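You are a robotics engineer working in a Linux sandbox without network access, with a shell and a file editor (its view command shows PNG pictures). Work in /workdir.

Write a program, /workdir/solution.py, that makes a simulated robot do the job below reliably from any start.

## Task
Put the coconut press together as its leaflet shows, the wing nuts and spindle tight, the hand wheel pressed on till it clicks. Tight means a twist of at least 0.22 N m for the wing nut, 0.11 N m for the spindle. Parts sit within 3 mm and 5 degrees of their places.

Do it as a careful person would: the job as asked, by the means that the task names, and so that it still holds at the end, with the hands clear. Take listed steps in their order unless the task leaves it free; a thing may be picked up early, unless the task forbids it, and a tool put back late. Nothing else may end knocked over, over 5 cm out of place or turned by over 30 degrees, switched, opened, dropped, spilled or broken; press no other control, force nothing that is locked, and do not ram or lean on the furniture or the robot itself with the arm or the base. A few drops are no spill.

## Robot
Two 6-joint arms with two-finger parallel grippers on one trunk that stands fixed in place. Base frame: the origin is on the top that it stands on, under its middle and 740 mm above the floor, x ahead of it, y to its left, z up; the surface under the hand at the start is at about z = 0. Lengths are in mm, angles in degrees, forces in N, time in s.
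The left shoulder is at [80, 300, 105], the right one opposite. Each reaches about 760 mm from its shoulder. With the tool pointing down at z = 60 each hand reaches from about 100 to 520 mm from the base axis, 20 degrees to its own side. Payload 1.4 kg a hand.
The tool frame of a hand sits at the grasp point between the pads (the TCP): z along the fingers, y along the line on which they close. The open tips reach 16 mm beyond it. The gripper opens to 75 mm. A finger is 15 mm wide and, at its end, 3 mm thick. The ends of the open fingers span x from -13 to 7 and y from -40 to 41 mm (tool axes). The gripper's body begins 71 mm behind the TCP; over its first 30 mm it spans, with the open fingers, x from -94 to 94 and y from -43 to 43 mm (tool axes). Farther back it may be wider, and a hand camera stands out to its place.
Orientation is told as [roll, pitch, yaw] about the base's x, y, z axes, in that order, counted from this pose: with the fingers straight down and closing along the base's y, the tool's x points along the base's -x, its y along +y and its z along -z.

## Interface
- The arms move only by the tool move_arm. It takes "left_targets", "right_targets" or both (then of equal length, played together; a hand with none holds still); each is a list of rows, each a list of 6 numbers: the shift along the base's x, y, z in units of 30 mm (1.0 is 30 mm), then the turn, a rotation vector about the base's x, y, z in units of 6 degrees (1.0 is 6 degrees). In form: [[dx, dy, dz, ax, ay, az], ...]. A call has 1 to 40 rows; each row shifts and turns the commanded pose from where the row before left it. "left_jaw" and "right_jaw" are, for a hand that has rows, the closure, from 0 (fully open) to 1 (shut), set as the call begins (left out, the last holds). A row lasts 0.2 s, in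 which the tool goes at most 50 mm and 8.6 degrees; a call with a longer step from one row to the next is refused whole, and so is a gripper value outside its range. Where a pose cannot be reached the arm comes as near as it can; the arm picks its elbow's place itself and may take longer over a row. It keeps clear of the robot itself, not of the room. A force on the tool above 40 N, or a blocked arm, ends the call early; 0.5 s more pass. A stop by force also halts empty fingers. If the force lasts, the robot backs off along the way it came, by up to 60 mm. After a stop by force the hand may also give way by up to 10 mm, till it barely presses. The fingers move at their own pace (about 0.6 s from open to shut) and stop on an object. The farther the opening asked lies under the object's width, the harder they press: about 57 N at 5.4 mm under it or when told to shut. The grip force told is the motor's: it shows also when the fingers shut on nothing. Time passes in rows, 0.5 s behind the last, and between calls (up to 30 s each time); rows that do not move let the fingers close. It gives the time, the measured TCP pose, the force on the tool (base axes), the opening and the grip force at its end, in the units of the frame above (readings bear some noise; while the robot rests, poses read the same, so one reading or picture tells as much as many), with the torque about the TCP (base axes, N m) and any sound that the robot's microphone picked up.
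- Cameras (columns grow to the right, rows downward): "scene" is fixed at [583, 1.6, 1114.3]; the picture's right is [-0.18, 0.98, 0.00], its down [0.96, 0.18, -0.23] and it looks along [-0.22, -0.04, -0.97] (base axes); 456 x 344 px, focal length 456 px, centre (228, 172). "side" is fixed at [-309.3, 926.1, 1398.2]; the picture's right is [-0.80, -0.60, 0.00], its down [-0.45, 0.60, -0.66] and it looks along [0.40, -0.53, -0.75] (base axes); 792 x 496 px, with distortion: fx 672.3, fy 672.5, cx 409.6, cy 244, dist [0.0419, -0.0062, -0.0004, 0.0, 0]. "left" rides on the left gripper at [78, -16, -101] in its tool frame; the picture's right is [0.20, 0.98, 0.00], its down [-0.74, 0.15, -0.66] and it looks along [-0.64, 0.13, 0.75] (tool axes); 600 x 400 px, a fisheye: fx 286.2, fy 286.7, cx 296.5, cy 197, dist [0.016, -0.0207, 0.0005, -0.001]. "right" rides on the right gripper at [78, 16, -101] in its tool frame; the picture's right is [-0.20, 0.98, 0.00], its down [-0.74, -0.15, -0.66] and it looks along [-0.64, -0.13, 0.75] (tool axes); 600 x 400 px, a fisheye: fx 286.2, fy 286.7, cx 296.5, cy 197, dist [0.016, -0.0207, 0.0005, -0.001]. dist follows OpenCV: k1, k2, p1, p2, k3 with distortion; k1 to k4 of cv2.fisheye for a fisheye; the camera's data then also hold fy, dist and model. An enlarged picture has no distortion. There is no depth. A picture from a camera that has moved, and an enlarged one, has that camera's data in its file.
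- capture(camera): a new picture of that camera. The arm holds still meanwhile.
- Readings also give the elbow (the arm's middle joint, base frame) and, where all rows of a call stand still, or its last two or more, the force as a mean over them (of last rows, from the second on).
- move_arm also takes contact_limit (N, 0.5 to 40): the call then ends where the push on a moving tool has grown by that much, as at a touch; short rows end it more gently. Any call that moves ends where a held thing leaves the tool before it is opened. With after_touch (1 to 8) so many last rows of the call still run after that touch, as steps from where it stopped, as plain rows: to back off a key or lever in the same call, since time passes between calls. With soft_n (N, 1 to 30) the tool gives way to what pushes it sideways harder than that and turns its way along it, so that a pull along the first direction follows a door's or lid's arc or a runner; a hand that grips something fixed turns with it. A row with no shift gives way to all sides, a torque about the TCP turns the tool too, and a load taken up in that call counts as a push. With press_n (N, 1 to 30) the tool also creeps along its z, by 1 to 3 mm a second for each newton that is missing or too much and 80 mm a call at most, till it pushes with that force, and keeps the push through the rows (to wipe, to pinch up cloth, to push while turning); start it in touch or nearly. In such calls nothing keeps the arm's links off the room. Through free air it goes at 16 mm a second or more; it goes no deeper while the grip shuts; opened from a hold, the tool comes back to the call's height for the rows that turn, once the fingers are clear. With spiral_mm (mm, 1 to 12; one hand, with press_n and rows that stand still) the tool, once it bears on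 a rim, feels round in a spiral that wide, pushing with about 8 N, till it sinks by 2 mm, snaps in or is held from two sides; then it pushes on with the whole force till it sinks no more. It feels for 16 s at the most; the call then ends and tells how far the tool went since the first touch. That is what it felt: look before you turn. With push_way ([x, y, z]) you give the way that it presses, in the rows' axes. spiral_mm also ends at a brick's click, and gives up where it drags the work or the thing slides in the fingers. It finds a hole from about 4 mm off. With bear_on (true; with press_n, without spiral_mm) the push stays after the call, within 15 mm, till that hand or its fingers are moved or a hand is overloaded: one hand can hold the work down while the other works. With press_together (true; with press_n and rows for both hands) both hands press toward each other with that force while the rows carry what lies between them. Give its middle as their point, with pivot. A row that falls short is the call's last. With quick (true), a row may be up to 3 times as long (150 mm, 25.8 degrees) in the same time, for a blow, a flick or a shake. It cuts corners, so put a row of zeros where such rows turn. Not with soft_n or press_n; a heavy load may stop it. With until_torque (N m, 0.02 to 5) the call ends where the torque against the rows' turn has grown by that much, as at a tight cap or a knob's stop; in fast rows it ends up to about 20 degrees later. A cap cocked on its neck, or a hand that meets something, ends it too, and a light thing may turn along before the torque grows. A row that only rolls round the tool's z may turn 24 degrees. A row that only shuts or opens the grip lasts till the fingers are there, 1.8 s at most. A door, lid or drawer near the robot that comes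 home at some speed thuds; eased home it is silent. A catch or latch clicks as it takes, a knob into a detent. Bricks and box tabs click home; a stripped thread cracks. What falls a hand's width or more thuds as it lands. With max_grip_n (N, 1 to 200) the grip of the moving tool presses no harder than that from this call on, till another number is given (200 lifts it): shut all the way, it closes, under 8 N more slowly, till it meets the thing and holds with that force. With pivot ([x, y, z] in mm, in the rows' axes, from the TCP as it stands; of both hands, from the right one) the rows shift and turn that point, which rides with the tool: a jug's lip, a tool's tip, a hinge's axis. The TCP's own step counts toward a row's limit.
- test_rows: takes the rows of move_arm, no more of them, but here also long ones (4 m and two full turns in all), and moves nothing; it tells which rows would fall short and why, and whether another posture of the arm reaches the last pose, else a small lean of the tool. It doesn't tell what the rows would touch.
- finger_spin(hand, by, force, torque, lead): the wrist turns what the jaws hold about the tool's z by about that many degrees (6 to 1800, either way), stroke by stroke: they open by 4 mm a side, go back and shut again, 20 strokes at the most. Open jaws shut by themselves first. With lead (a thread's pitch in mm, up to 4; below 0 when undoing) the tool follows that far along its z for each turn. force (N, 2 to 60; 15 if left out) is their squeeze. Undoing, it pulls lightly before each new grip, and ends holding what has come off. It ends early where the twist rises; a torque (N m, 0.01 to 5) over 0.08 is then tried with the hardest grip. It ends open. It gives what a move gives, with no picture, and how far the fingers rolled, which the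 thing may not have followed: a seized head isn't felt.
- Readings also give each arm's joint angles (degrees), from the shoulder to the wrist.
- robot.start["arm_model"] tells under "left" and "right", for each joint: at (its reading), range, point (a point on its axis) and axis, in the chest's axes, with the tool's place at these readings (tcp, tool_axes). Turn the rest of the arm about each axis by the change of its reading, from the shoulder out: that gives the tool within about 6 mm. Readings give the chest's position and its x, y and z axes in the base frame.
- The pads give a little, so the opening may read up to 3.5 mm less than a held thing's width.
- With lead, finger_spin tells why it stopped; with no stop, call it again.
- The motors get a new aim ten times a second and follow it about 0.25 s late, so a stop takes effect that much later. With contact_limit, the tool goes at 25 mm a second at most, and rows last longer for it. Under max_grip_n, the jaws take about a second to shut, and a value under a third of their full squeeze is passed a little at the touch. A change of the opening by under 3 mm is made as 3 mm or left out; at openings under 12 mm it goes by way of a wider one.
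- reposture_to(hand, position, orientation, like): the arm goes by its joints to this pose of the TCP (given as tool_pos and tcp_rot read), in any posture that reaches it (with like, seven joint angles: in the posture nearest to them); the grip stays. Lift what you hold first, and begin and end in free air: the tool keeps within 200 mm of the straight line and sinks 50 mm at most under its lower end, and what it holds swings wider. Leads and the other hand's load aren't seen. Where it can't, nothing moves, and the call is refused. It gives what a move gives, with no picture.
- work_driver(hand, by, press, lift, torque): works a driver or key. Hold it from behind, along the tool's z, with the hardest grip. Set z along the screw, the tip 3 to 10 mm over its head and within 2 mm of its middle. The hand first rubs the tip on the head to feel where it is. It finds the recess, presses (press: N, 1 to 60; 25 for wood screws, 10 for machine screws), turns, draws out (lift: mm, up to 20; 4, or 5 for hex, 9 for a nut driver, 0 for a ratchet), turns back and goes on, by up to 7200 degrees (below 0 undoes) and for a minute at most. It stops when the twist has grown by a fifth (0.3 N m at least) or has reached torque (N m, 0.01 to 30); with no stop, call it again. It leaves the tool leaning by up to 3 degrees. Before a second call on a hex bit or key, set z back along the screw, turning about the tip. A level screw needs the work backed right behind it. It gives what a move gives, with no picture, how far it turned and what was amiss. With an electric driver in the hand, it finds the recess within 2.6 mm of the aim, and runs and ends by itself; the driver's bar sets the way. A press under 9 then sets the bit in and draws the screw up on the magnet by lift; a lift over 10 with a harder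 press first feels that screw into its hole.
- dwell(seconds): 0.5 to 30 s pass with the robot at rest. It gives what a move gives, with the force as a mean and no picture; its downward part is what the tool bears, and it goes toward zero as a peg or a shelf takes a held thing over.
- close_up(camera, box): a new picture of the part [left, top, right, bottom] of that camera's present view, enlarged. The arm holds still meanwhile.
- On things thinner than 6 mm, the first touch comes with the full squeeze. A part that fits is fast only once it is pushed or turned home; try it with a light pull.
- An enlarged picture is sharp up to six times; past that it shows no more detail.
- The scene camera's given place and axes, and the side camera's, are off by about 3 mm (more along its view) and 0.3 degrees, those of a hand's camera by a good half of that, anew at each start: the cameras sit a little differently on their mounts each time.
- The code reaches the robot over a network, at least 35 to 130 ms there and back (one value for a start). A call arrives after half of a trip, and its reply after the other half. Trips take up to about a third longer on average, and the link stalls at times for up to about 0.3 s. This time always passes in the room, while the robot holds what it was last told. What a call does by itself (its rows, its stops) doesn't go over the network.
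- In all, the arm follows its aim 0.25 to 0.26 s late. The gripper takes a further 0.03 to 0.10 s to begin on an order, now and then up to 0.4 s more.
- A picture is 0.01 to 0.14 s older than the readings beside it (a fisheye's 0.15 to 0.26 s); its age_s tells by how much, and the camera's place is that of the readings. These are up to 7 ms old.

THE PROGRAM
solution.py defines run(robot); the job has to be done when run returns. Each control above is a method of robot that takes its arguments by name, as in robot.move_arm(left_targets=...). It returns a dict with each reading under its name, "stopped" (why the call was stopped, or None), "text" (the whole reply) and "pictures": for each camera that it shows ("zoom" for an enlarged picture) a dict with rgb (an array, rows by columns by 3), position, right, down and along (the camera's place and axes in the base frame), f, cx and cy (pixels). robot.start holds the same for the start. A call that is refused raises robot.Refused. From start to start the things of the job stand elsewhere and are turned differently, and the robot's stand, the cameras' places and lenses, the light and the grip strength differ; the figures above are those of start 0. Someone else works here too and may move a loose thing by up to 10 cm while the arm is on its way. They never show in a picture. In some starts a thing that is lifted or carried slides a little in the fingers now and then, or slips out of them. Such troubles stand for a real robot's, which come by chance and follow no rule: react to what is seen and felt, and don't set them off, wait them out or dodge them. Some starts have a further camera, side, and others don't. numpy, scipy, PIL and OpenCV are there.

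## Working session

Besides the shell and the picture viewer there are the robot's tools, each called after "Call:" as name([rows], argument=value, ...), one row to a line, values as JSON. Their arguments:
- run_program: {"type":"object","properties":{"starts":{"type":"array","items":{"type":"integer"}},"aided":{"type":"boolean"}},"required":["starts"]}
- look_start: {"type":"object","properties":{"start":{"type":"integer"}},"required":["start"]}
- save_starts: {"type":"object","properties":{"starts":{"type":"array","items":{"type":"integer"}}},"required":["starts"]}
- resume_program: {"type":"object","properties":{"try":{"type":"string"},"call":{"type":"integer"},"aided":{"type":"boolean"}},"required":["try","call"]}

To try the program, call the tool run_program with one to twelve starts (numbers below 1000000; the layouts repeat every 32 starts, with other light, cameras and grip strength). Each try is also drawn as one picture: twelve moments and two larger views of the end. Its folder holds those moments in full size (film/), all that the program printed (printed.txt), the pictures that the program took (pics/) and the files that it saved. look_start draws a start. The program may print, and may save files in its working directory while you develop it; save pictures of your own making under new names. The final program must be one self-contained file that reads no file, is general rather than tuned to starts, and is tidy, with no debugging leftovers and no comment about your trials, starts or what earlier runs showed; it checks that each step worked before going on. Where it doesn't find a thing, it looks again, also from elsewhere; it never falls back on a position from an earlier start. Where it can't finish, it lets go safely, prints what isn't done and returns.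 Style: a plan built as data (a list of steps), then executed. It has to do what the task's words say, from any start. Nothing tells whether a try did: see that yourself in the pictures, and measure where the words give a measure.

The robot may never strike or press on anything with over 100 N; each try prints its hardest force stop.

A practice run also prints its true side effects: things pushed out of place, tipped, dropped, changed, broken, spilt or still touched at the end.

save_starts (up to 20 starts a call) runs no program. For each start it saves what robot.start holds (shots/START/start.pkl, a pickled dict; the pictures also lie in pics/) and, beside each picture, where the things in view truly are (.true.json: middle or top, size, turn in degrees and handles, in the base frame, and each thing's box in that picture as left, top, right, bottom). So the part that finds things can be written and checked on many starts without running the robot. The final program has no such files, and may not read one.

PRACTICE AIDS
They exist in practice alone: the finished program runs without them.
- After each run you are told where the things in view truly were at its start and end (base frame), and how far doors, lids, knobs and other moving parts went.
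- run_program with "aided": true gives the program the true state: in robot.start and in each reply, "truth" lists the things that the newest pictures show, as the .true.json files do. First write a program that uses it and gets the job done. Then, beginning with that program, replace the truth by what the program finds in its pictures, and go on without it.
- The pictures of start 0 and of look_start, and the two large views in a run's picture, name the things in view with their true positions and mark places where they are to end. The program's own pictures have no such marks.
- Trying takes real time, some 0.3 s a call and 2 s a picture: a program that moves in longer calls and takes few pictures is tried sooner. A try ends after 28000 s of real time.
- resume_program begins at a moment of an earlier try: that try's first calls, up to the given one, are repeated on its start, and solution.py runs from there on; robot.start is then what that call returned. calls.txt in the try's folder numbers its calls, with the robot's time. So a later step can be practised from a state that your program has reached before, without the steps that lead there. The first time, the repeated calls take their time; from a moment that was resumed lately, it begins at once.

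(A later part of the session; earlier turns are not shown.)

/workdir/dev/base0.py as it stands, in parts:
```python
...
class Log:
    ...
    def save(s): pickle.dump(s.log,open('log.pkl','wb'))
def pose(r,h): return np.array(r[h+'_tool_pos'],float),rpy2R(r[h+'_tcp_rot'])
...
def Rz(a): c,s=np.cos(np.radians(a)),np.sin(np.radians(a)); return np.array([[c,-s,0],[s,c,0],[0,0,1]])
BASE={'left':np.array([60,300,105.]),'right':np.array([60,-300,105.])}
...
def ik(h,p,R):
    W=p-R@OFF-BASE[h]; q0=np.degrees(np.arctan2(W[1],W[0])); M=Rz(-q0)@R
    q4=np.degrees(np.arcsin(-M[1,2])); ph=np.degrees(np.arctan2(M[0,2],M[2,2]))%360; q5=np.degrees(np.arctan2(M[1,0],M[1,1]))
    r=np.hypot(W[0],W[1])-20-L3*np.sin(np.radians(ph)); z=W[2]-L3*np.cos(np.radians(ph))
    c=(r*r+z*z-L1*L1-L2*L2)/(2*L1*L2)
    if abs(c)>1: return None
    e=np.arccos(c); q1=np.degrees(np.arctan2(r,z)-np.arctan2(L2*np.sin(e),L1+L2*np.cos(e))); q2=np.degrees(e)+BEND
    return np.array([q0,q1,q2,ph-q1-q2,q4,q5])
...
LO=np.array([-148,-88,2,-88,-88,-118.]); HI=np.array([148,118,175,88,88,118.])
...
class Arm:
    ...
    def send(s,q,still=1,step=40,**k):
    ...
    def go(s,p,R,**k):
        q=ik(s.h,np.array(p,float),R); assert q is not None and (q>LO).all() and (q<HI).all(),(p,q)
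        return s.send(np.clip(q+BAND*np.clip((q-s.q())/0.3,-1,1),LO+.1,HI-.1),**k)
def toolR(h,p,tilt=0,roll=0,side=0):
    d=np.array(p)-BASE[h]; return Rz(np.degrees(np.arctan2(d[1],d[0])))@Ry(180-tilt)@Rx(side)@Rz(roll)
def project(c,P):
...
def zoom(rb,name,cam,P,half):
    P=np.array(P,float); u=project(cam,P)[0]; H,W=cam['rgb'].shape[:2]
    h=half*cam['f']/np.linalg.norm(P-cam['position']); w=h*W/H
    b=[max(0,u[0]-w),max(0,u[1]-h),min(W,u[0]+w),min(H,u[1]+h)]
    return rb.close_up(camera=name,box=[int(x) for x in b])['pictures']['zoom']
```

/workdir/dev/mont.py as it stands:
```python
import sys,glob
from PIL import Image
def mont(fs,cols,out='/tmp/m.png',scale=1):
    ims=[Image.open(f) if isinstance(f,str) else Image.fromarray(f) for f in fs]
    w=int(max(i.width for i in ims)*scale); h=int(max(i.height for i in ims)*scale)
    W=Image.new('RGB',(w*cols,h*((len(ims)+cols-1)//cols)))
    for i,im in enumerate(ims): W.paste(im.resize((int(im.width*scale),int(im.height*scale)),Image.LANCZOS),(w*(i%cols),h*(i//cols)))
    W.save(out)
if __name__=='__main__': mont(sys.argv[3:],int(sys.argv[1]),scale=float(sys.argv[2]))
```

View /tmp/m.png

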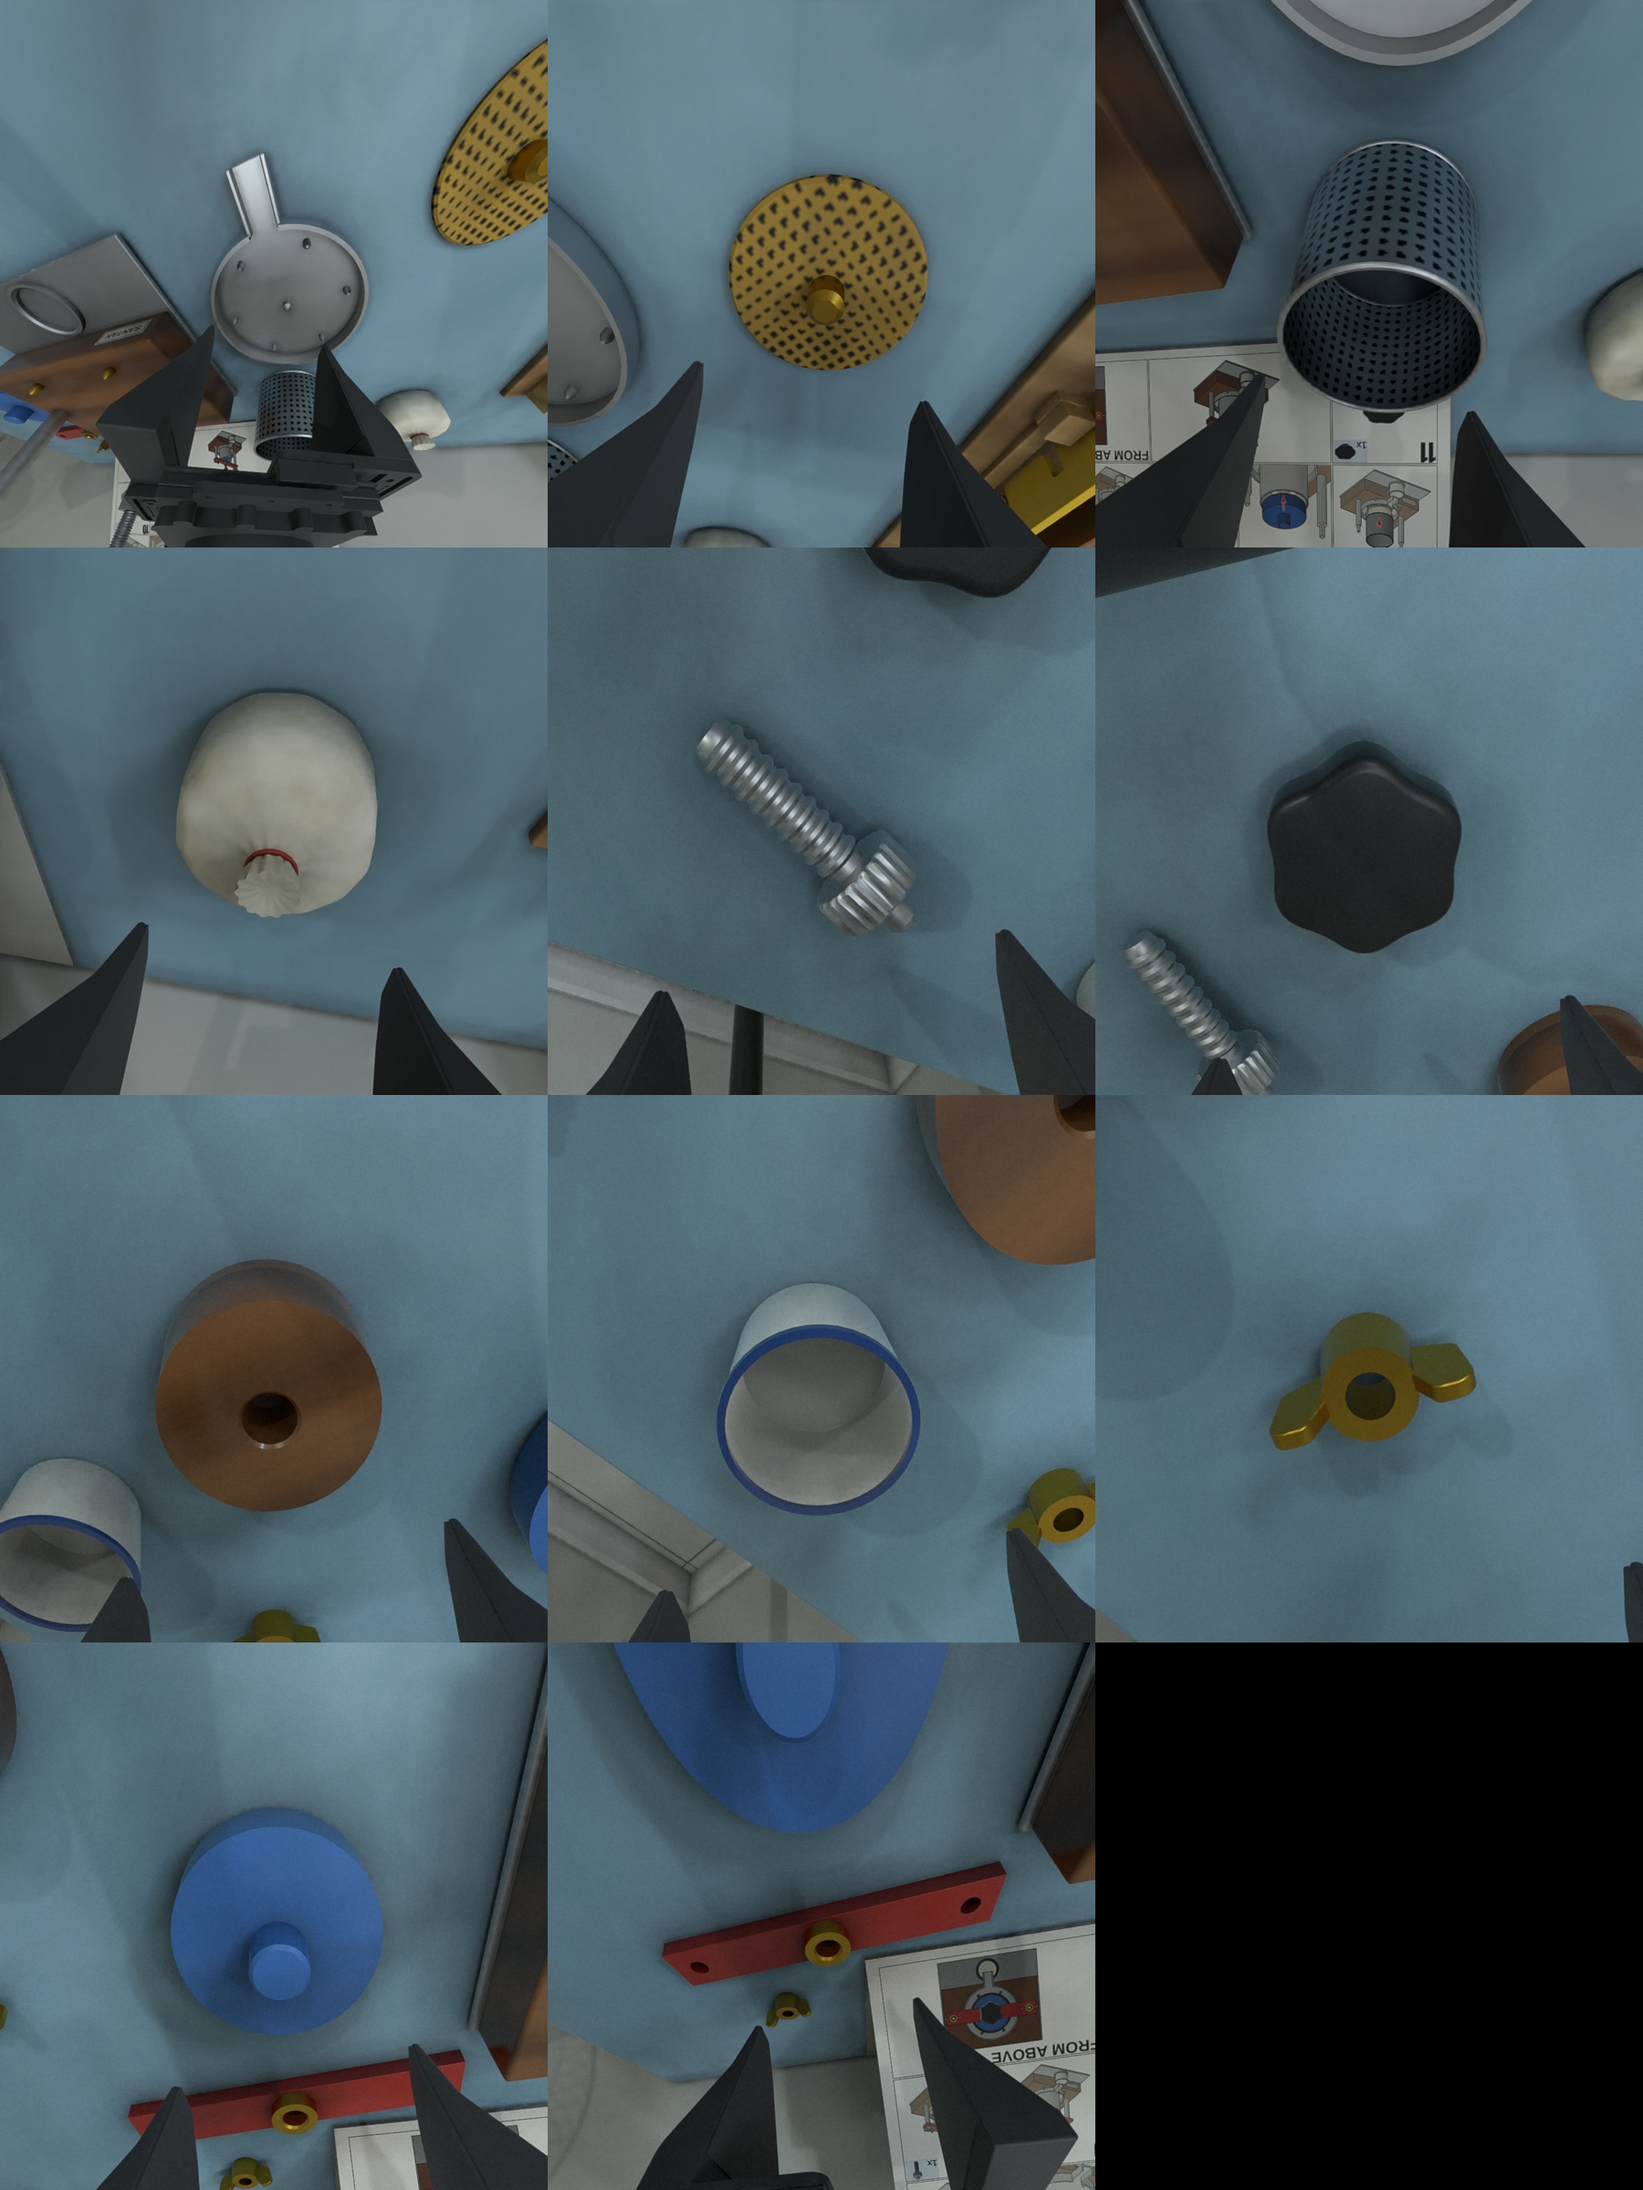

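```bash
cd /workdir && cat dev/base0.py > solution.py; cat >> solution.py <<'EOF'
def run(robot):
    rb=Log(robot); A={h:Arm(rb,h) for h in BASE}; S=robot.start['pictures']; h='left'
    try:
        p=np.array([330,330,150.])
        for roll,jaw in ((0,0),(90,0),(90,1)):
            A[h].go(p,toolR(h,p,5,roll),still=4,left_jaw=jaw)
            zoom(rb,'side',S['side'],p+[0,0,100],150)
            c=rb.capture(camera=h)['pictures'][h]
            zoom(rb,h,c,pose(rb.last,h)[0],40)
        p=np.array([200,400,200.]); A[h].go(p,toolR(h,p,30,0))
        zoom(rb,'side',S['side'],(324,98,90),130)
        zoom(rb,'scene',S['scene'],(324,98,60),130)
    finally:
        rb.save()
EOF
```

```text
(no output)
```

Call:
run_program(starts=[18])

```text
start 18: the program ran to its end; ended at 13 s after 15 calls; force stops 0; side effects: none; picture: runs/008_start18/film.png
truly, at the start (base frame, mm): press stand middle [324.0, 98.0, 91.0], turned -91.0 degrees; drip pan middle [267.0, 306.0, 10.0], turned -84.0 degrees; sieve disc middle [161.0, 477.0, 11.0], turned -160.0 degrees; pulp bag middle [437.0, 499.0, 33.0], turned -104.0 degrees; press cylinder middle [445.0, 320.0, 44.0], turned -90.0 degrees; piston middle [211.0, -84.0, 23.0], turned -91.0 degrees; crossbar middle [386.0, -178.0, 11.0], turned -81.0 degrees; enamel beaker middle [54.0, -137.0, 19.0], turned 149.0 degrees; wing nut middle [490.0, -223.0, 12.0], turned -159.0 degrees; wing nut middle [363.0, -325.0, 12.0], turned 92.0 degrees; spindle middle [96.0, 73.0, 12.0], turned -170.0 degrees; hand wheel middle [242.0, -311.0, 13.0], turned -71.0 degrees; spindle block middle [260.0, -210.0, 14.0], turned 90.0 degrees; press leaflet middle [594.0, 125.0, 133.0], turned -90.0 degrees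; locking peg middle [460.0, 625.0, 46.0], turned 90.0 degrees; cross divider middle [290.0, 616.0, 35.0], turned 0.0 degrees
truly, at the end (base frame, mm): press stand middle [324.0, 98.0, 91.0], turned -91.0 degrees; drip pan middle [267.0, 306.0, 10.0], turned -84.0 degrees; sieve disc middle [161.0, 477.0, 11.0], turned -160.0 degrees; pulp bag middle [437.0, 499.0, 33.0], turned -104.0 degrees; press cylinder middle [445.0, 320.0, 44.0], turned -90.0 degrees; piston middle [211.0, -84.0, 23.0], turned -91.0 degrees; crossbar middle [386.0, -178.0, 11.0], turned -81.0 degrees; enamel beaker middle [54.0, -137.0, 19.0], turned 149.0 degrees; wing nut middle [490.0, -223.0, 12.0], turned -159.0 degrees; wing nut middle [363.0, -325.0, 12.0], turned 92.0 degrees; spindle middle [96.0, 73.0, 12.0], turned -170.0 degrees; hand wheel middle [242.0, -311.0, 13.0], turned -71.0 degrees; spindle block middle [260.0, -210.0, 14.0], turned 90.0 degrees; cross divider middle [290.0, 616.0, 35.0], turned 0.0 degrees; end wall middle [290.0, 658.0, 35.0], turned 0.0 degrees; cross divider middle [290.0, 700.0, 35.0], turned 0.0 degrees
```

```bash
cd /workdir; d=$(ls -d runs/* | tail -1); echo $d; f=($d/pics/*zoom.png); python3 dev/mont.py 2 1 ${f[0]} ${f[2]} ${f[6]} ${f[5]}
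```

```text
runs/008_start18
```

View /tmp/m.png

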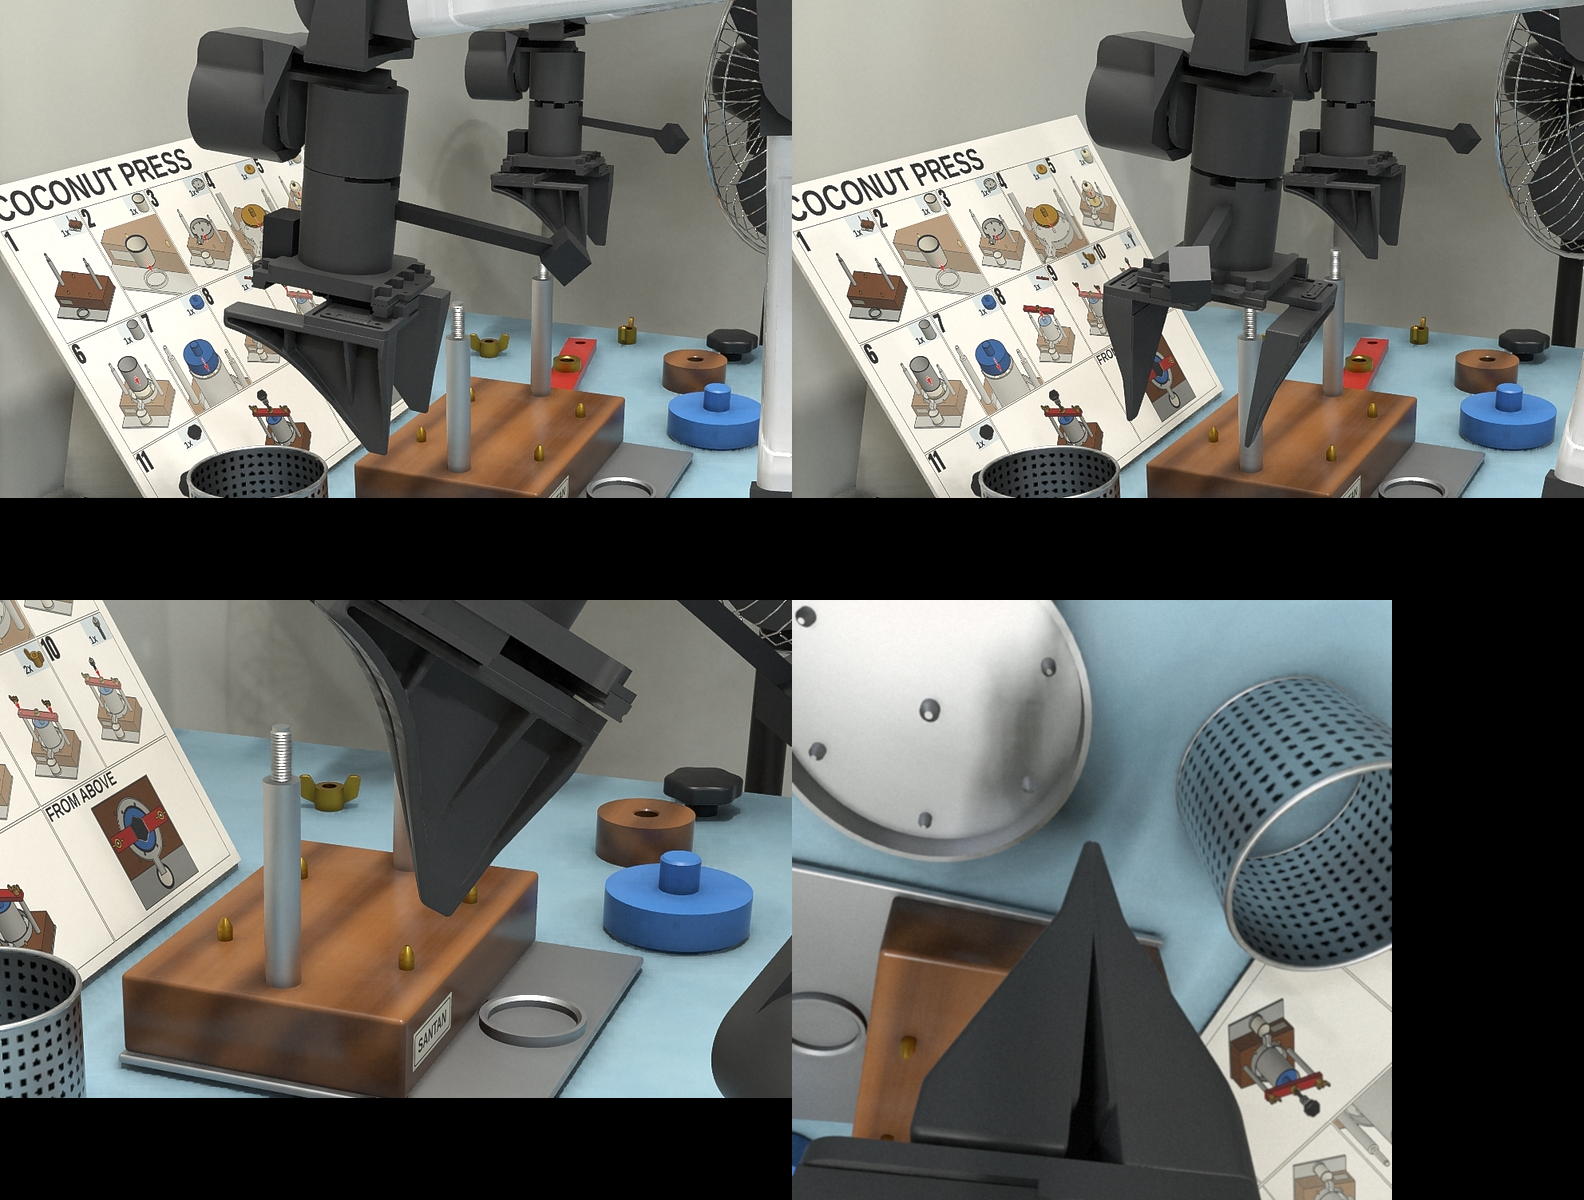

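```bash
cd /workdir && cat dev/base0.py > solution.py; cat >> solution.py <<'EOF'
def run(robot):
    rb=Log(robot); A={h:Arm(rb,h) for h in BASE}; S=robot.start['pictures']; rng=np.random.default_rng(3)
    C=np.array([393,-45,0.])
    try:
        for h in A:
            p=np.r_[BASE[h][:2]*1.15+[200,0],230]; A[h].go(p,toolR(h,p,35))
        for cam in ('scene','side'): zoom(rb,cam,S[cam],(360,-46,60),135)
        for h in A:
            d=C-BASE[h]; d[2]=0; d/=np.linalg.norm(d); e=np.array([-d[1],d[0],0]); n=0
            while n<22:
                p=C+d*rng.uniform(-150,60)+e*rng.uniform(-90,90)+[0,0,rng.uniform(225,290)]
                R=toolR(h,p,rng.uniform(10,40),rng.uniform(-60,60),rng.uniform(-25,25))
                q=ik(h,p,R)
                if q is None or (q<LO+4).any() or (q>HI-4).any(): continue
                pts=np.array([[x,y,-71] for x in(-94,0) for y in(-45,45)]+[[95,0,-101]])@R.T+p
                if pts[:,2].min()<225 or pts[:,0].max()>540: continue
                cam=p+R@[78,0,-101]; v=R.T@(C+[0,0,50]-cam); v/=np.linalg.norm(v)
                if v@[-0.4,0,0.917]<0.9: continue
                A[h].go(p,R,still=3); rb.capture(camera=h); n+=1
            p=np.r_[BASE[h][:2]*1.15+[200,0],230]; A[h].go(p,toolR(h,p,35))
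    finally:
        rb.save()
EOF
cat > /tmp/a.py <<'EOF'
import sys; sys.path.insert(0,'/workdir/dev')
from base0 import *
np.set_printoptions(precision=1,suppress=True,linewidth=200)
def ray(c,u): 
    d=c['along']+c['right']*(u[0]-c['cx'])/c['f']+c['down']*(u[1]-c['cy'])/c['f']; return c['position'],d
L=pickle.load(open('runs/008_start18/log.pkl','rb'))
Z=[r['pictures']['zoom'] for n,k,r in L if n=='close_up']
c=Z[6]; O=np.array([324,98,0.]); R=Rz(-91)
def onz(c,u,z): o,d=ray(c,u); return R.T@(o+d*(z-o[2])/d[2]-O)
def onx(c,u,x): o,d=ray(c,u); o=R.T@(o-O); d=R.T@d; return o+d*(x-o[0])/d[0]
for n,u in dict(platecorner=(120,462),plateR=(642,360),ring=(533,412)).items(): print(n,onz(c,u,4))
for n,u in dict(blockTL=(122,380),blockT2=(403,420)).items(): print(n,onx(c,u,-115))
for n,u in dict(postbase=(284,382),shoulder=(281,179),top=(281,128)).items(): print(n,onx(c,u,-90))
for n,u in dict(peg=(225,338),peg2=(406,367),corner=(536,272),corner2=(285,240)).items(): print(n,onz(c,u,50))
EOF
python3 /tmp/a.py
```

```text
platecorner [-125.6  100.2    4. ]
plateR [ 108.  -107.9    4. ]
ring [ 15.4 -72.4   4. ]
blockTL [-115.   103.    44.3]
blockT2 [-115.  -47.   50.]
postbase [-90.   25.4  46.7]
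shoulder [-90.   26.4 151.4]
top [-90.   26.3 176.3]
peg [-57.2  73.6  50. ]
peg2 [-55.4 -25.9  50. ]
corner [101.4 -45.1  50. ]
corner2 [ 94.3 107.3  50. ]
```

Call:
run_program(starts=[0])

```text
start 0: the program ran to its end; ended at 124 s after 94 calls; force stops 0; side effects: none; picture: runs/009_start0/film.png
truly, at the start (base frame, mm): press stand middle [360.0, -46.0, 91.0], turned -88.0 degrees; drip pan middle [319.0, 173.0, 10.0], turned -87.0 degrees; sieve disc middle [278.0, 321.0, 11.0], turned 144.0 degrees; pulp bag middle [545.0, 313.0, 33.0], turned -112.0 degrees; press cylinder middle [477.0, 151.0, 44.0], turned -4.0 degrees; piston middle [401.0, -257.0, 23.0], turned -3.0 degrees; crossbar middle [514.0, -261.0, 11.0], turned -85.0 degrees; enamel beaker middle [322.0, -446.0, 19.0], turned 90.0 degrees; wing nut middle [418.0, -414.0, 12.0], turned -105.0 degrees; wing nut middle [588.0, -306.0, 12.0], turned -75.0 degrees; spindle middle [185.0, -444.0, 12.0], turned -134.0 degrees; hand wheel middle [173.0, -358.0, 13.0], turned -73.0 degrees; spindle block middle [310.0, -360.0, 14.0], turned 90.0 degrees; cross divider middle [340.0, 466.0, 35.0], turned 0.0 degrees; locking peg middle [510.0, 475.0, 46.0], turned 90.0 degrees; end wall middle [340.0, 508.0, 35.0], turned 0.0 degrees
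truly, at the end (base frame, mm): press stand middle [360.0, -46.0, 91.0], turned -88.0 degrees; drip pan middle [319.0, 173.0, 10.0], turned -87.0 degrees; sieve disc middle [278.0, 321.0, 11.0], turned 144.0 degrees; pulp bag middle [545.0, 313.0, 33.0], turned -112.0 degrees; press cylinder middle [477.0, 151.0, 44.0], turned -4.0 degrees; piston middle [401.0, -257.0, 23.0], turned -3.0 degrees; crossbar middle [514.0, -261.0, 11.0], turned -85.0 degrees; enamel beaker middle [322.0, -446.0, 19.0], turned 90.0 degrees; wing nut middle [418.0, -414.0, 12.0], turned -105.0 degrees; wing nut middle [588.0, -306.0, 12.0], turned -75.0 degrees; spindle middle [185.0, -444.0, 12.0], turned -134.0 degrees; hand wheel middle [173.0, -358.0, 13.0], turned -73.0 degrees; spindle block middle [310.0, -360.0, 14.0], turned 90.0 degrees; cross divider middle [340.0, 466.0, 35.0], turned 0.0 degrees; end wall middle [340.0, 508.0, 35.0], turned 0.0 degrees; cross divider middle [340.0, 550.0, 35.0], turned 0.0 degrees
truly, parts that move: floor fan vanes turns from 0 (shut) to 180 (open) degrees: 0 at the start, 0 to 0 on the way, 0 at the end
```

```bash
cd /workdir; d=$(ls -d runs/* | tail -1); echo $d; f=($d/pics/*left.png); g=($d/pics/*right.png); python3 dev/mont.py 2 1 ${f[1]} ${f[5]} ${g[2]} ${g[6]}
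```

```text
runs/009_start0
```

View /tmp/m.png

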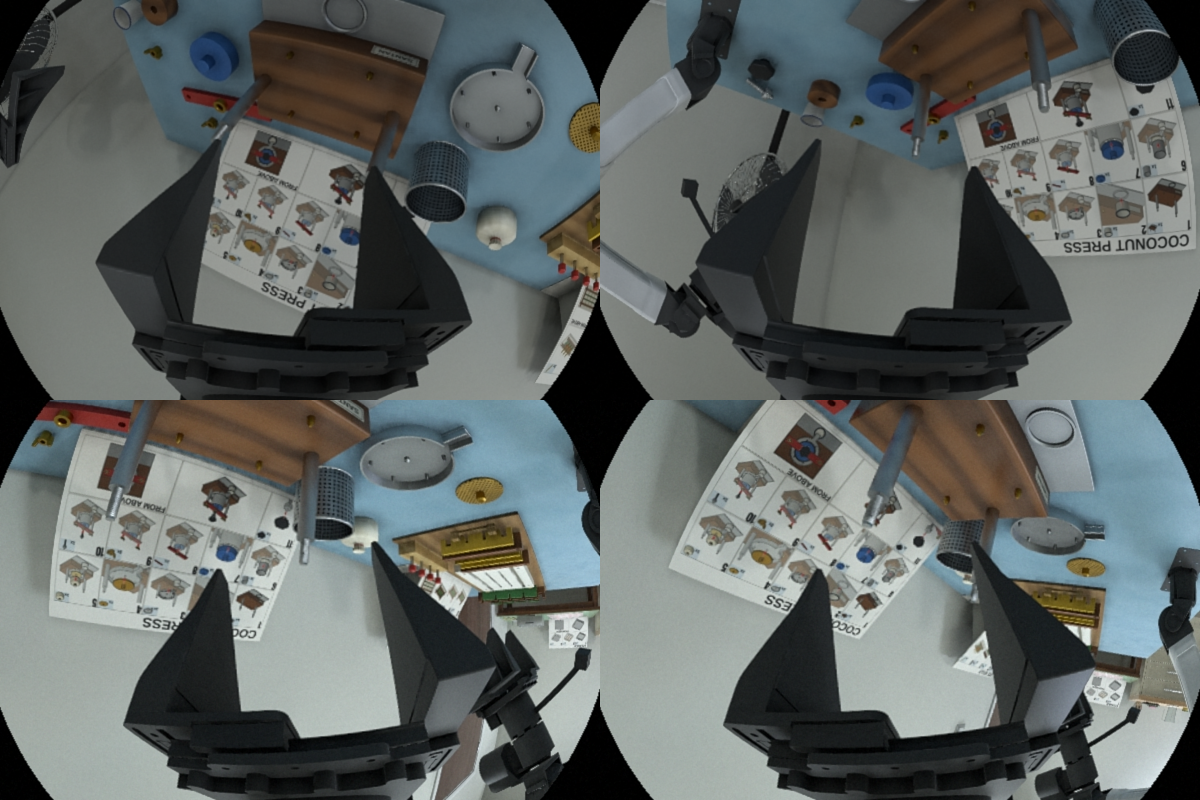

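```bash
cd /workdir && cat dev/base0.py > solution.py; cat >> solution.py <<'EOF'
def run(robot):
    rb=Log(robot); A={h:Arm(rb,h) for h in BASE}; S=robot.start['pictures']
    try:
        for h in A:
            s=1 if h=='left' else -1
            A[h].send(np.array([0,10,60,70,0,0.]))
            A[h].send(np.array([s*20,-55,110,20,0,0.]))
        T={}
        for cam in ('scene','side'):
            r=rb.capture(camera=cam)
            for t in r['truth']:
                T[t['name'],tuple(t['centre'])]=t
        print([(k[0],t['centre'],t['size'],t['yaw'],t['tilt']) for k,t in T.items() if 'leaf' in k[0] or 'fan' in k[0]])
        pickle.dump(T,open('T.pkl','wb'))
        for (n,c),t in T.items():
            if n in ('press stand','enamel beaker','drip pan','sieve disc','pulp bag','press cylinder','piston','crossbar','wing nut','spindle','hand wheel','spindle block'):
                for cam in ('scene','side'):
                    try: zoom(rb,cam,S[cam],c,max(t['size'])*0.6+5); rb.log[-1][1]['thing']=t
                    except Exception as e: pass
    finally:
        rb.save()
EOF
```

```text
(no output)
```

Call:
run_program(starts=[18,11,22], aided=true)

```text
start 18: the program crashed; ended at 10 s after 6 calls; force stops 0; side effects: none; picture: runs/010_start18/film.png
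truly, at the start (base frame, mm): press stand middle [324.0, 98.0, 91.0], turned -91.0 degrees; drip pan middle [267.0, 306.0, 10.0], turned -84.0 degrees; sieve disc middle [161.0, 477.0, 11.0], turned -160.0 degrees; pulp bag middle [437.0, 499.0, 33.0], turned -104.0 degrees; press cylinder middle [445.0, 320.0, 44.0], turned -90.0 degrees; piston middle [211.0, -84.0, 23.0], turned -91.0 degrees; crossbar middle [386.0, -178.0, 11.0], turned -81.0 degrees; enamel beaker middle [54.0, -137.0, 19.0], turned 149.0 degrees; wing nut middle [490.0, -223.0, 12.0], turned -159.0 degrees; wing nut middle [363.0, -325.0, 12.0], turned 92.0 degrees; spindle middle [96.0, 73.0, 12.0], turned -170.0 degrees; hand wheel middle [242.0, -311.0, 13.0], turned -71.0 degrees; spindle block middle [260.0, -210.0, 14.0], turned 90.0 degrees; press leaflet middle [594.0, 125.0, 133.0], turned -90.0 degrees; locking peg middle [460.0, 625.0, 46.0], turned 90.0 degrees; cross divider middle [290.0, 616.0, 35.0], turned 0.0 degrees
truly, at the end (base frame, mm): press stand middle [324.0, 98.0, 91.0], turned -91.0 degrees; drip pan middle [267.0, 306.0, 10.0], turned -84.0 degrees; sieve disc middle [161.0, 477.0, 11.0], turned -160.0 degrees; pulp bag middle [437.0, 499.0, 33.0], turned -104.0 degrees; press cylinder middle [445.0, 320.0, 44.0], turned -90.0 degrees; piston middle [211.0, -84.0, 23.0], turned -91.0 degrees; crossbar middle [386.0, -178.0, 11.0], turned -81.0 degrees; enamel beaker middle [54.0, -137.0, 19.0], turned 149.0 degrees; wing nut middle [490.0, -223.0, 12.0], turned -159.0 degrees; wing nut middle [363.0, -325.0, 12.0], turned 92.0 degrees; spindle middle [96.0, 73.0, 12.0], turned -170.0 degrees; hand wheel middle [242.0, -311.0, 13.0], turned -71.0 degrees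; floor fan vanes middle [218.0, -632.0, 250.0], turned to 0.0 degrees (shut 0.0, open 180.0)
truly, parts that move: floor fan vanes turns from 0 (shut) to 180 (open) degrees: 0 at the start, 0 to 0 on the way, 0 at the end
Traceback (most recent call last):
  File "solution.py", line 95, in run
    print([(k[0],t['centre'],t['size'],t['yaw'],t['tilt']) for k,t in T.items() if 'leaf' in k[0] or 'fan' in k[0]])
                             ~^^^^^^^^
KeyError: 'size'

start 11: the program ran to its end; ended at 13 s after 30 calls; force stops 0; side effects: none; picture: runs/010_start11/film.png
truly, at the start (base frame, mm): press stand middle [368.0, -256.0, 91.0], turned -90.0 degrees; drip pan middle [217.0, -50.0, 10.0], turned -85.0 degrees; sieve disc middle [253.0, 157.0, 11.0], turned -2.0 degrees; pulp bag middle [414.0, 152.0, 33.0], turned -10.0 degrees; press cylinder middle [510.0, 13.0, 44.0], turned 169.0 degrees; piston middle [121.0, -475.0, 23.0], turned 44.0 degrees; crossbar middle [474.0, -667.0, 11.0], turned -9.0 degrees; enamel beaker middle [328.0, -445.0, 19.0], turned -142.0 degrees; wing nut middle [437.0, -429.0, 12.0], turned -5.0 degrees; wing nut middle [397.0, -583.0, 12.0], turned 164.0 degrees; spindle middle [176.0, -206.0, 12.0], turned 157.0 degrees; hand wheel middle [642.0, -603.0, 13.0], turned 34.0 degrees; end wall middle [340.0, 308.0, 35.0], turned 0.0 degrees; cross divider middle [340.0, 266.0, 35.0], turned 0.0 degrees; cross divider middle [340.0, 350.0, 35.0], turned 0.0 degrees; locking peg middle [510.0, 275.0, 46.0], turned 90.0 degrees
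truly, at the end (base frame, mm): press stand middle [368.0, -256.0, 91.0], turned -90.0 degrees; drip pan middle [217.0, -50.0, 10.0], turned -85.0 degrees; sieve disc middle [253.0, 157.0, 11.0], turned -2.0 degrees; pulp bag middle [414.0, 152.0, 33.0], turned -10.0 degrees; press cylinder middle [510.0, 13.0, 44.0], turned 169.0 degrees; piston middle [121.0, -475.0, 23.0], turned 44.0 degrees; crossbar middle [474.0, -667.0, 11.0], turned -9.0 degrees; enamel beaker middle [328.0, -445.0, 19.0], turned -142.0 degrees; wing nut middle [437.0, -429.0, 12.0], turned -5.0 degrees; wing nut middle [397.0, -583.0, 12.0], turned 164.0 degrees; spindle middle [176.0, -206.0, 12.0], turned 157.0 degrees; hand wheel middle [642.0, -603.0, 13.0], turned 34.0 degrees; cross divider middle [340.0, 392.0, 35.0], turned 0.0 degrees; cross divider middle [340.0, 350.0, 35.0], turned 0.0 degrees; end wall middle [340.0, 434.0, 35.0], turned 0.0 degrees; end wall middle [340.0, 308.0, 35.0], turned 0.0 degrees
[]

start 22: the program ran to its end; ended at 12 s after 30 calls; force stops 0; side effects: none; picture: runs/010_start22/film.png
truly, at the start (base frame, mm): press stand middle [287.0, -99.0, 91.0], turned -172.0 degrees; drip pan middle [212.0, 140.0, 10.0], turned -99.0 degrees; sieve disc middle [208.0, 312.0, 11.0], turned 75.0 degrees; pulp bag middle [444.0, 305.0, 33.0], turned -29.0 degrees; press cylinder middle [384.0, 136.0, 44.0], turned -82.0 degrees; piston middle [321.0, -406.0, 23.0], turned -160.0 degrees; crossbar middle [435.0, -393.0, 11.0], turned -88.0 degrees; enamel beaker middle [272.0, -279.0, 19.0], turned 29.0 degrees; wing nut middle [187.0, -543.0, 12.0], turned -168.0 degrees; wing nut middle [37.0, -149.0, 12.0], turned 133.0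 degrees; spindle middle [458.0, -536.0, 12.0], turned -123.0 degrees; hand wheel middle [177.0, -304.0, 13.0], turned 31.0 degrees; locking peg middle [410.0, 425.0, 46.0], turned 90.0 degrees; locking peg middle [410.0, 475.0, 46.0], turned 90.0 degrees; cross divider middle [240.0, 416.0, 35.0], turned 0.0 degrees; peg holder middle [410.0, 500.0, 24.0], turned -90.0 degrees
truly, at the end (base frame, mm): press stand middle [287.0, -99.0, 91.0], turned -172.0 degrees; drip pan middle [212.0, 140.0, 10.0], turned -99.0 degrees; sieve disc middle [208.0, 312.0, 11.0], turned 75.0 degrees; pulp bag middle [444.0, 305.0, 33.0], turned -29.0 degrees; press cylinder middle [384.0, 136.0, 44.0], turned -82.0 degrees; piston middle [321.0, -406.0, 23.0], turned -160.0 degrees; crossbar middle [435.0, -393.0, 11.0], turned -88.0 degrees; enamel beaker middle [272.0, -279.0, 19.0], turned 29.0 degrees; wing nut middle [187.0, -543.0, 12.0], turned -168.0 degrees; wing nut middle [37.0, -149.0, 12.0], turned 133.0 degrees; spindle middle [458.0, -536.0, 12.0], turned -123.0 degrees; hand wheel middle [177.0, -304.0, 13.0], turned 31.0 degrees; cross divider middle [240.0, 416.0, 35.0], turned 0.0 degrees; locking peg middle [410.0, 425.0, 46.0], turned 90.0 degrees; end wall middle [240.0, 458.0, 35.0], turned 0.0 degrees; locking peg middle [410.0, 475.0, 46.0], turned 90.0 degrees
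[]
```

```bash
cd /workdir && sed -i "s/print(\[(k\[0\],t\['centre'\].*/print([t for k,t in T.items() if 'leaf' in k[0] or 'fan' in k[0]])/" solution.py; python3 dev/mont.py 2 1.5 runs/010_start11/pics/001_scene.png runs/010_start22/pics/001_scene.png || ls runs/010_start11/pics
```

```text
000_left.json
000_left.png
000_right.json
000_right.png
000_scene.json
000_scene.png
000_side.json
000_side.png
006_scene.json
006_scene.png
007_side.json
007_side.png
008_zoom.json
008_zoom.png
009_zoom.json
009_zoom.png
010_zoom.json
010_zoom.png
011_zoom.json
011_zoom.png
012_zoom.json
012_zoom.png
013_zoom.json
013_zoom.png
014_zoom.json
014_zoom.png
015_zoom.json
015_zoom.png
016_zoom.json
016_zoom.png
017_zoom.json
017_zoom.png
018_zoom.json
018_zoom.png
019_zoom.json
019_zoom.png
020_zoom.json
020_zoom.png
021_zoom.json
021_zoom.png
022_zoom.json
022_zoom.png
023_zoom.json
023_zoom.png
024_zoom.json
024_zoom.png
025_zoom.json
025_zoom.png
026_zoom.json
026_zoom.png
027_zoom.json
027_zoom.png
028_zoom.json
028_zoom.png
029_zoom.json
029_zoom.png
030_zoom.json
030_zoom.png
031_zoom.json
031_zoom.pngTraceback (most recent call last):
  File "/workdir/dev/mont.py", line 9, in <module>
    if __name__=='__main__': mont(sys.argv[3:],int(sys.argv[1]),scale=float(sys.argv[2]))
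                             ~~~~^^^^^^^^^^^^^^^^^^^^^^^^^^^^^^^^^^^^^^^^^^^^^^^^^^^^^^^^
  File "/workdir/dev/mont.py", line 4, in mont
    ims=[Image.open(f) if isinstance(f,str) else Image.fromarray(f) for f in fs]
         ~~~~~~~~~~^^^
    fp = builtins.open(filename, "rb")
FileNotFoundError: [Errno 2] No such file or directory: 'runs/010_start11/pics/001_scene.png'
```

Call:
run_program(starts=[18], aided=true)

```text
start 18: the program ran to its end; ended at 12 s after 30 calls; force stops 0; side effects: none; picture: runs/011_start18/film.png
truly, at the start (base frame, mm): press stand middle [324.0, 98.0, 91.0], turned -91.0 degrees; drip pan middle [267.0, 306.0, 10.0], turned -84.0 degrees; sieve disc middle [161.0, 477.0, 11.0], turned -160.0 degrees; pulp bag middle [437.0, 499.0, 33.0], turned -104.0 degrees; press cylinder middle [445.0, 320.0, 44.0], turned -90.0 degrees; piston middle [211.0, -84.0, 23.0], turned -91.0 degrees; crossbar middle [386.0, -178.0, 11.0], turned -81.0 degrees; enamel beaker middle [54.0, -137.0, 19.0], turned 149.0 degrees; wing nut middle [490.0, -223.0, 12.0], turned -159.0 degrees; wing nut middle [363.0, -325.0, 12.0], turned 92.0 degrees; spindle middle [96.0, 73.0, 12.0], turned -170.0 degrees; hand wheel middle [242.0, -311.0, 13.0], turned -71.0 degrees; spindle block middle [260.0, -210.0, 14.0], turned 90.0 degrees; press leaflet middle [594.0, 125.0, 133.0], turned -90.0 degrees; locking peg middle [460.0, 625.0, 46.0], turned 90.0 degrees; cross divider middle [290.0, 616.0, 35.0], turned 0.0 degrees
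truly, at the end (base frame, mm): press stand middle [324.0, 98.0, 91.0], turned -91.0 degrees; drip pan middle [267.0, 306.0, 10.0], turned -84.0 degrees; sieve disc middle [161.0, 477.0, 11.0], turned -160.0 degrees; pulp bag middle [437.0, 499.0, 33.0], turned -104.0 degrees; press cylinder middle [445.0, 320.0, 44.0], turned -90.0 degrees; piston middle [211.0, -84.0, 23.0], turned -91.0 degrees; crossbar middle [386.0, -178.0, 11.0], turned -81.0 degrees; enamel beaker middle [54.0, -137.0, 19.0], turned 149.0 degrees; wing nut middle [490.0, -223.0, 12.0], turned -159.0 degrees; wing nut middle [363.0, -325.0, 12.0], turned 92.0 degrees; spindle middle [96.0, 73.0, 12.0], turned -170.0 degrees; hand wheel middle [242.0, -311.0, 13.0], turned -71.0 degrees; floor fan vanes middle [218.0, -632.0, 250.0], turned to 0.0 degrees (shut 0.0, open 180.0)
truly, parts that move: floor fan vanes turns from 0 (shut) to 180 (open) degrees: 0 at the start, 0 to 0 on the way, 0 at the end
[{'name': 'floor fan vanes', 'centre': [218.0, -632.0, 250.0], 'moves': 'turns', 'axis': [0.87, -0.5, 0.0], 'pivot': [241.0, -645.0, 250.0], 'now': 0.0, 'shut_open': [0.0, 180.0]}]
```

View /tmp/m.png

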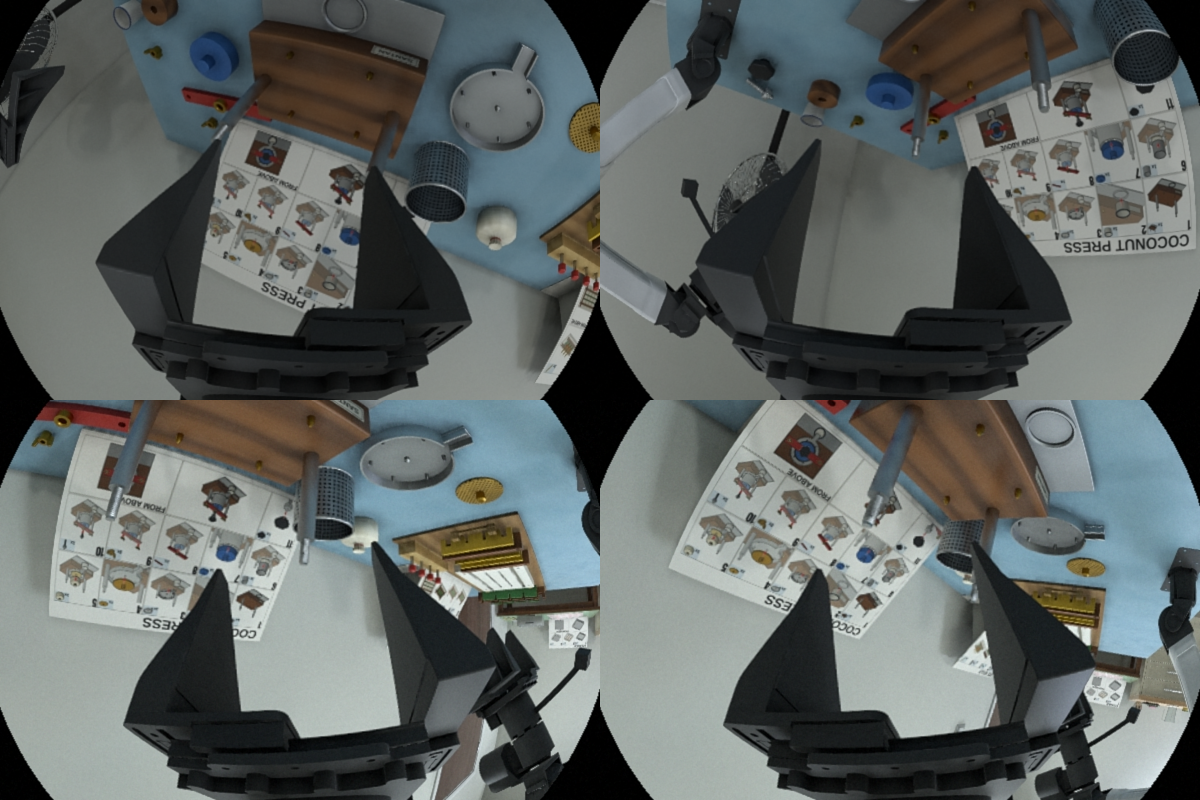

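```bash
cd /workdir && cat > dev/grid.py <<'EOF'
import sys; sys.path.insert(0,'/workdir/dev')
from base0 import *
from mont import mont
def rect(c,O,ex,ey,xr,yr,size=420):
    s=size/max(xr[1]-xr[0],yr[1]-yr[0]); xs=xr[0]+np.arange(int((xr[1]-xr[0])*s))/s; ys=yr[1]-np.arange(int((yr[1]-yr[0])*s))/s
    P=O+xs[None,:,None]*ex+ys[:,None,None]*ey; u=project(c,P.reshape(-1,3)).reshape(len(ys),len(xs),2).astype(np.float32)
    im=cv2.remap(c['rgb'],u[...,0]-.5,u[...,1]-.5,cv2.INTER_CUBIC); o=im.copy(); st=10 if s<9 else 5
    for x in range(int(np.ceil(xr[0]/st))*st,int(xr[1]),st):
        cv2.line(o,(int((x-xr[0])*s),0),(int((x-xr[0])*s),len(ys)),(255,0,255),1)
    for y in range(int(np.ceil(yr[0]/st))*st,int(yr[1]),st):
        cv2.line(o,(0,int((yr[1]-y)*s)),(len(xs),int((yr[1]-y)*s)),(255,0,255),1)
    im=cv2.addWeighted(im,.8,o,.2,0); k=st*(2 if s*st<28 else 1)
    for x in range(int(np.ceil(xr[0]/k))*k,int(xr[1]),k): cv2.putText(im,str(x),(int((x-xr[0])*s)-6,10),0,.33,(255,255,0))
    for y in range(int(np.ceil(yr[0]/k))*k,int(yr[1]),k): cv2.putText(im,str(y),(0,int((yr[1]-y)*s)+3),0,.33,(255,255,0))
    return im
def zooms(run): return [(k['camera'],k['thing'],r['pictures']['zoom']) for n,k,r in pickle.load(open(f'/workdir/runs/{run}/log.pkl','rb')) if 'thing' in k]
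if __name__=='__main__':
    out=[]
    for cam,t,c in zooms('011_start18'):
        if cam=='side' and t['name'] not in('press stand','crossbar','spindle'):
            O=np.array(t['centre']); O[2]=0; d=O-c['position']; d[2]=0; d/=np.linalg.norm(d); w=max(t['size'])*.62+6
            h=t['size'][2]/2
            out.append(rect(c,O,np.array([d[1],-d[0],0]),np.array([0,0,1.]),(-w,w),(h-w,h+w),460))
    mont(out,4)
EOF
python3 dev/grid.py
```

```text
(no output)
```

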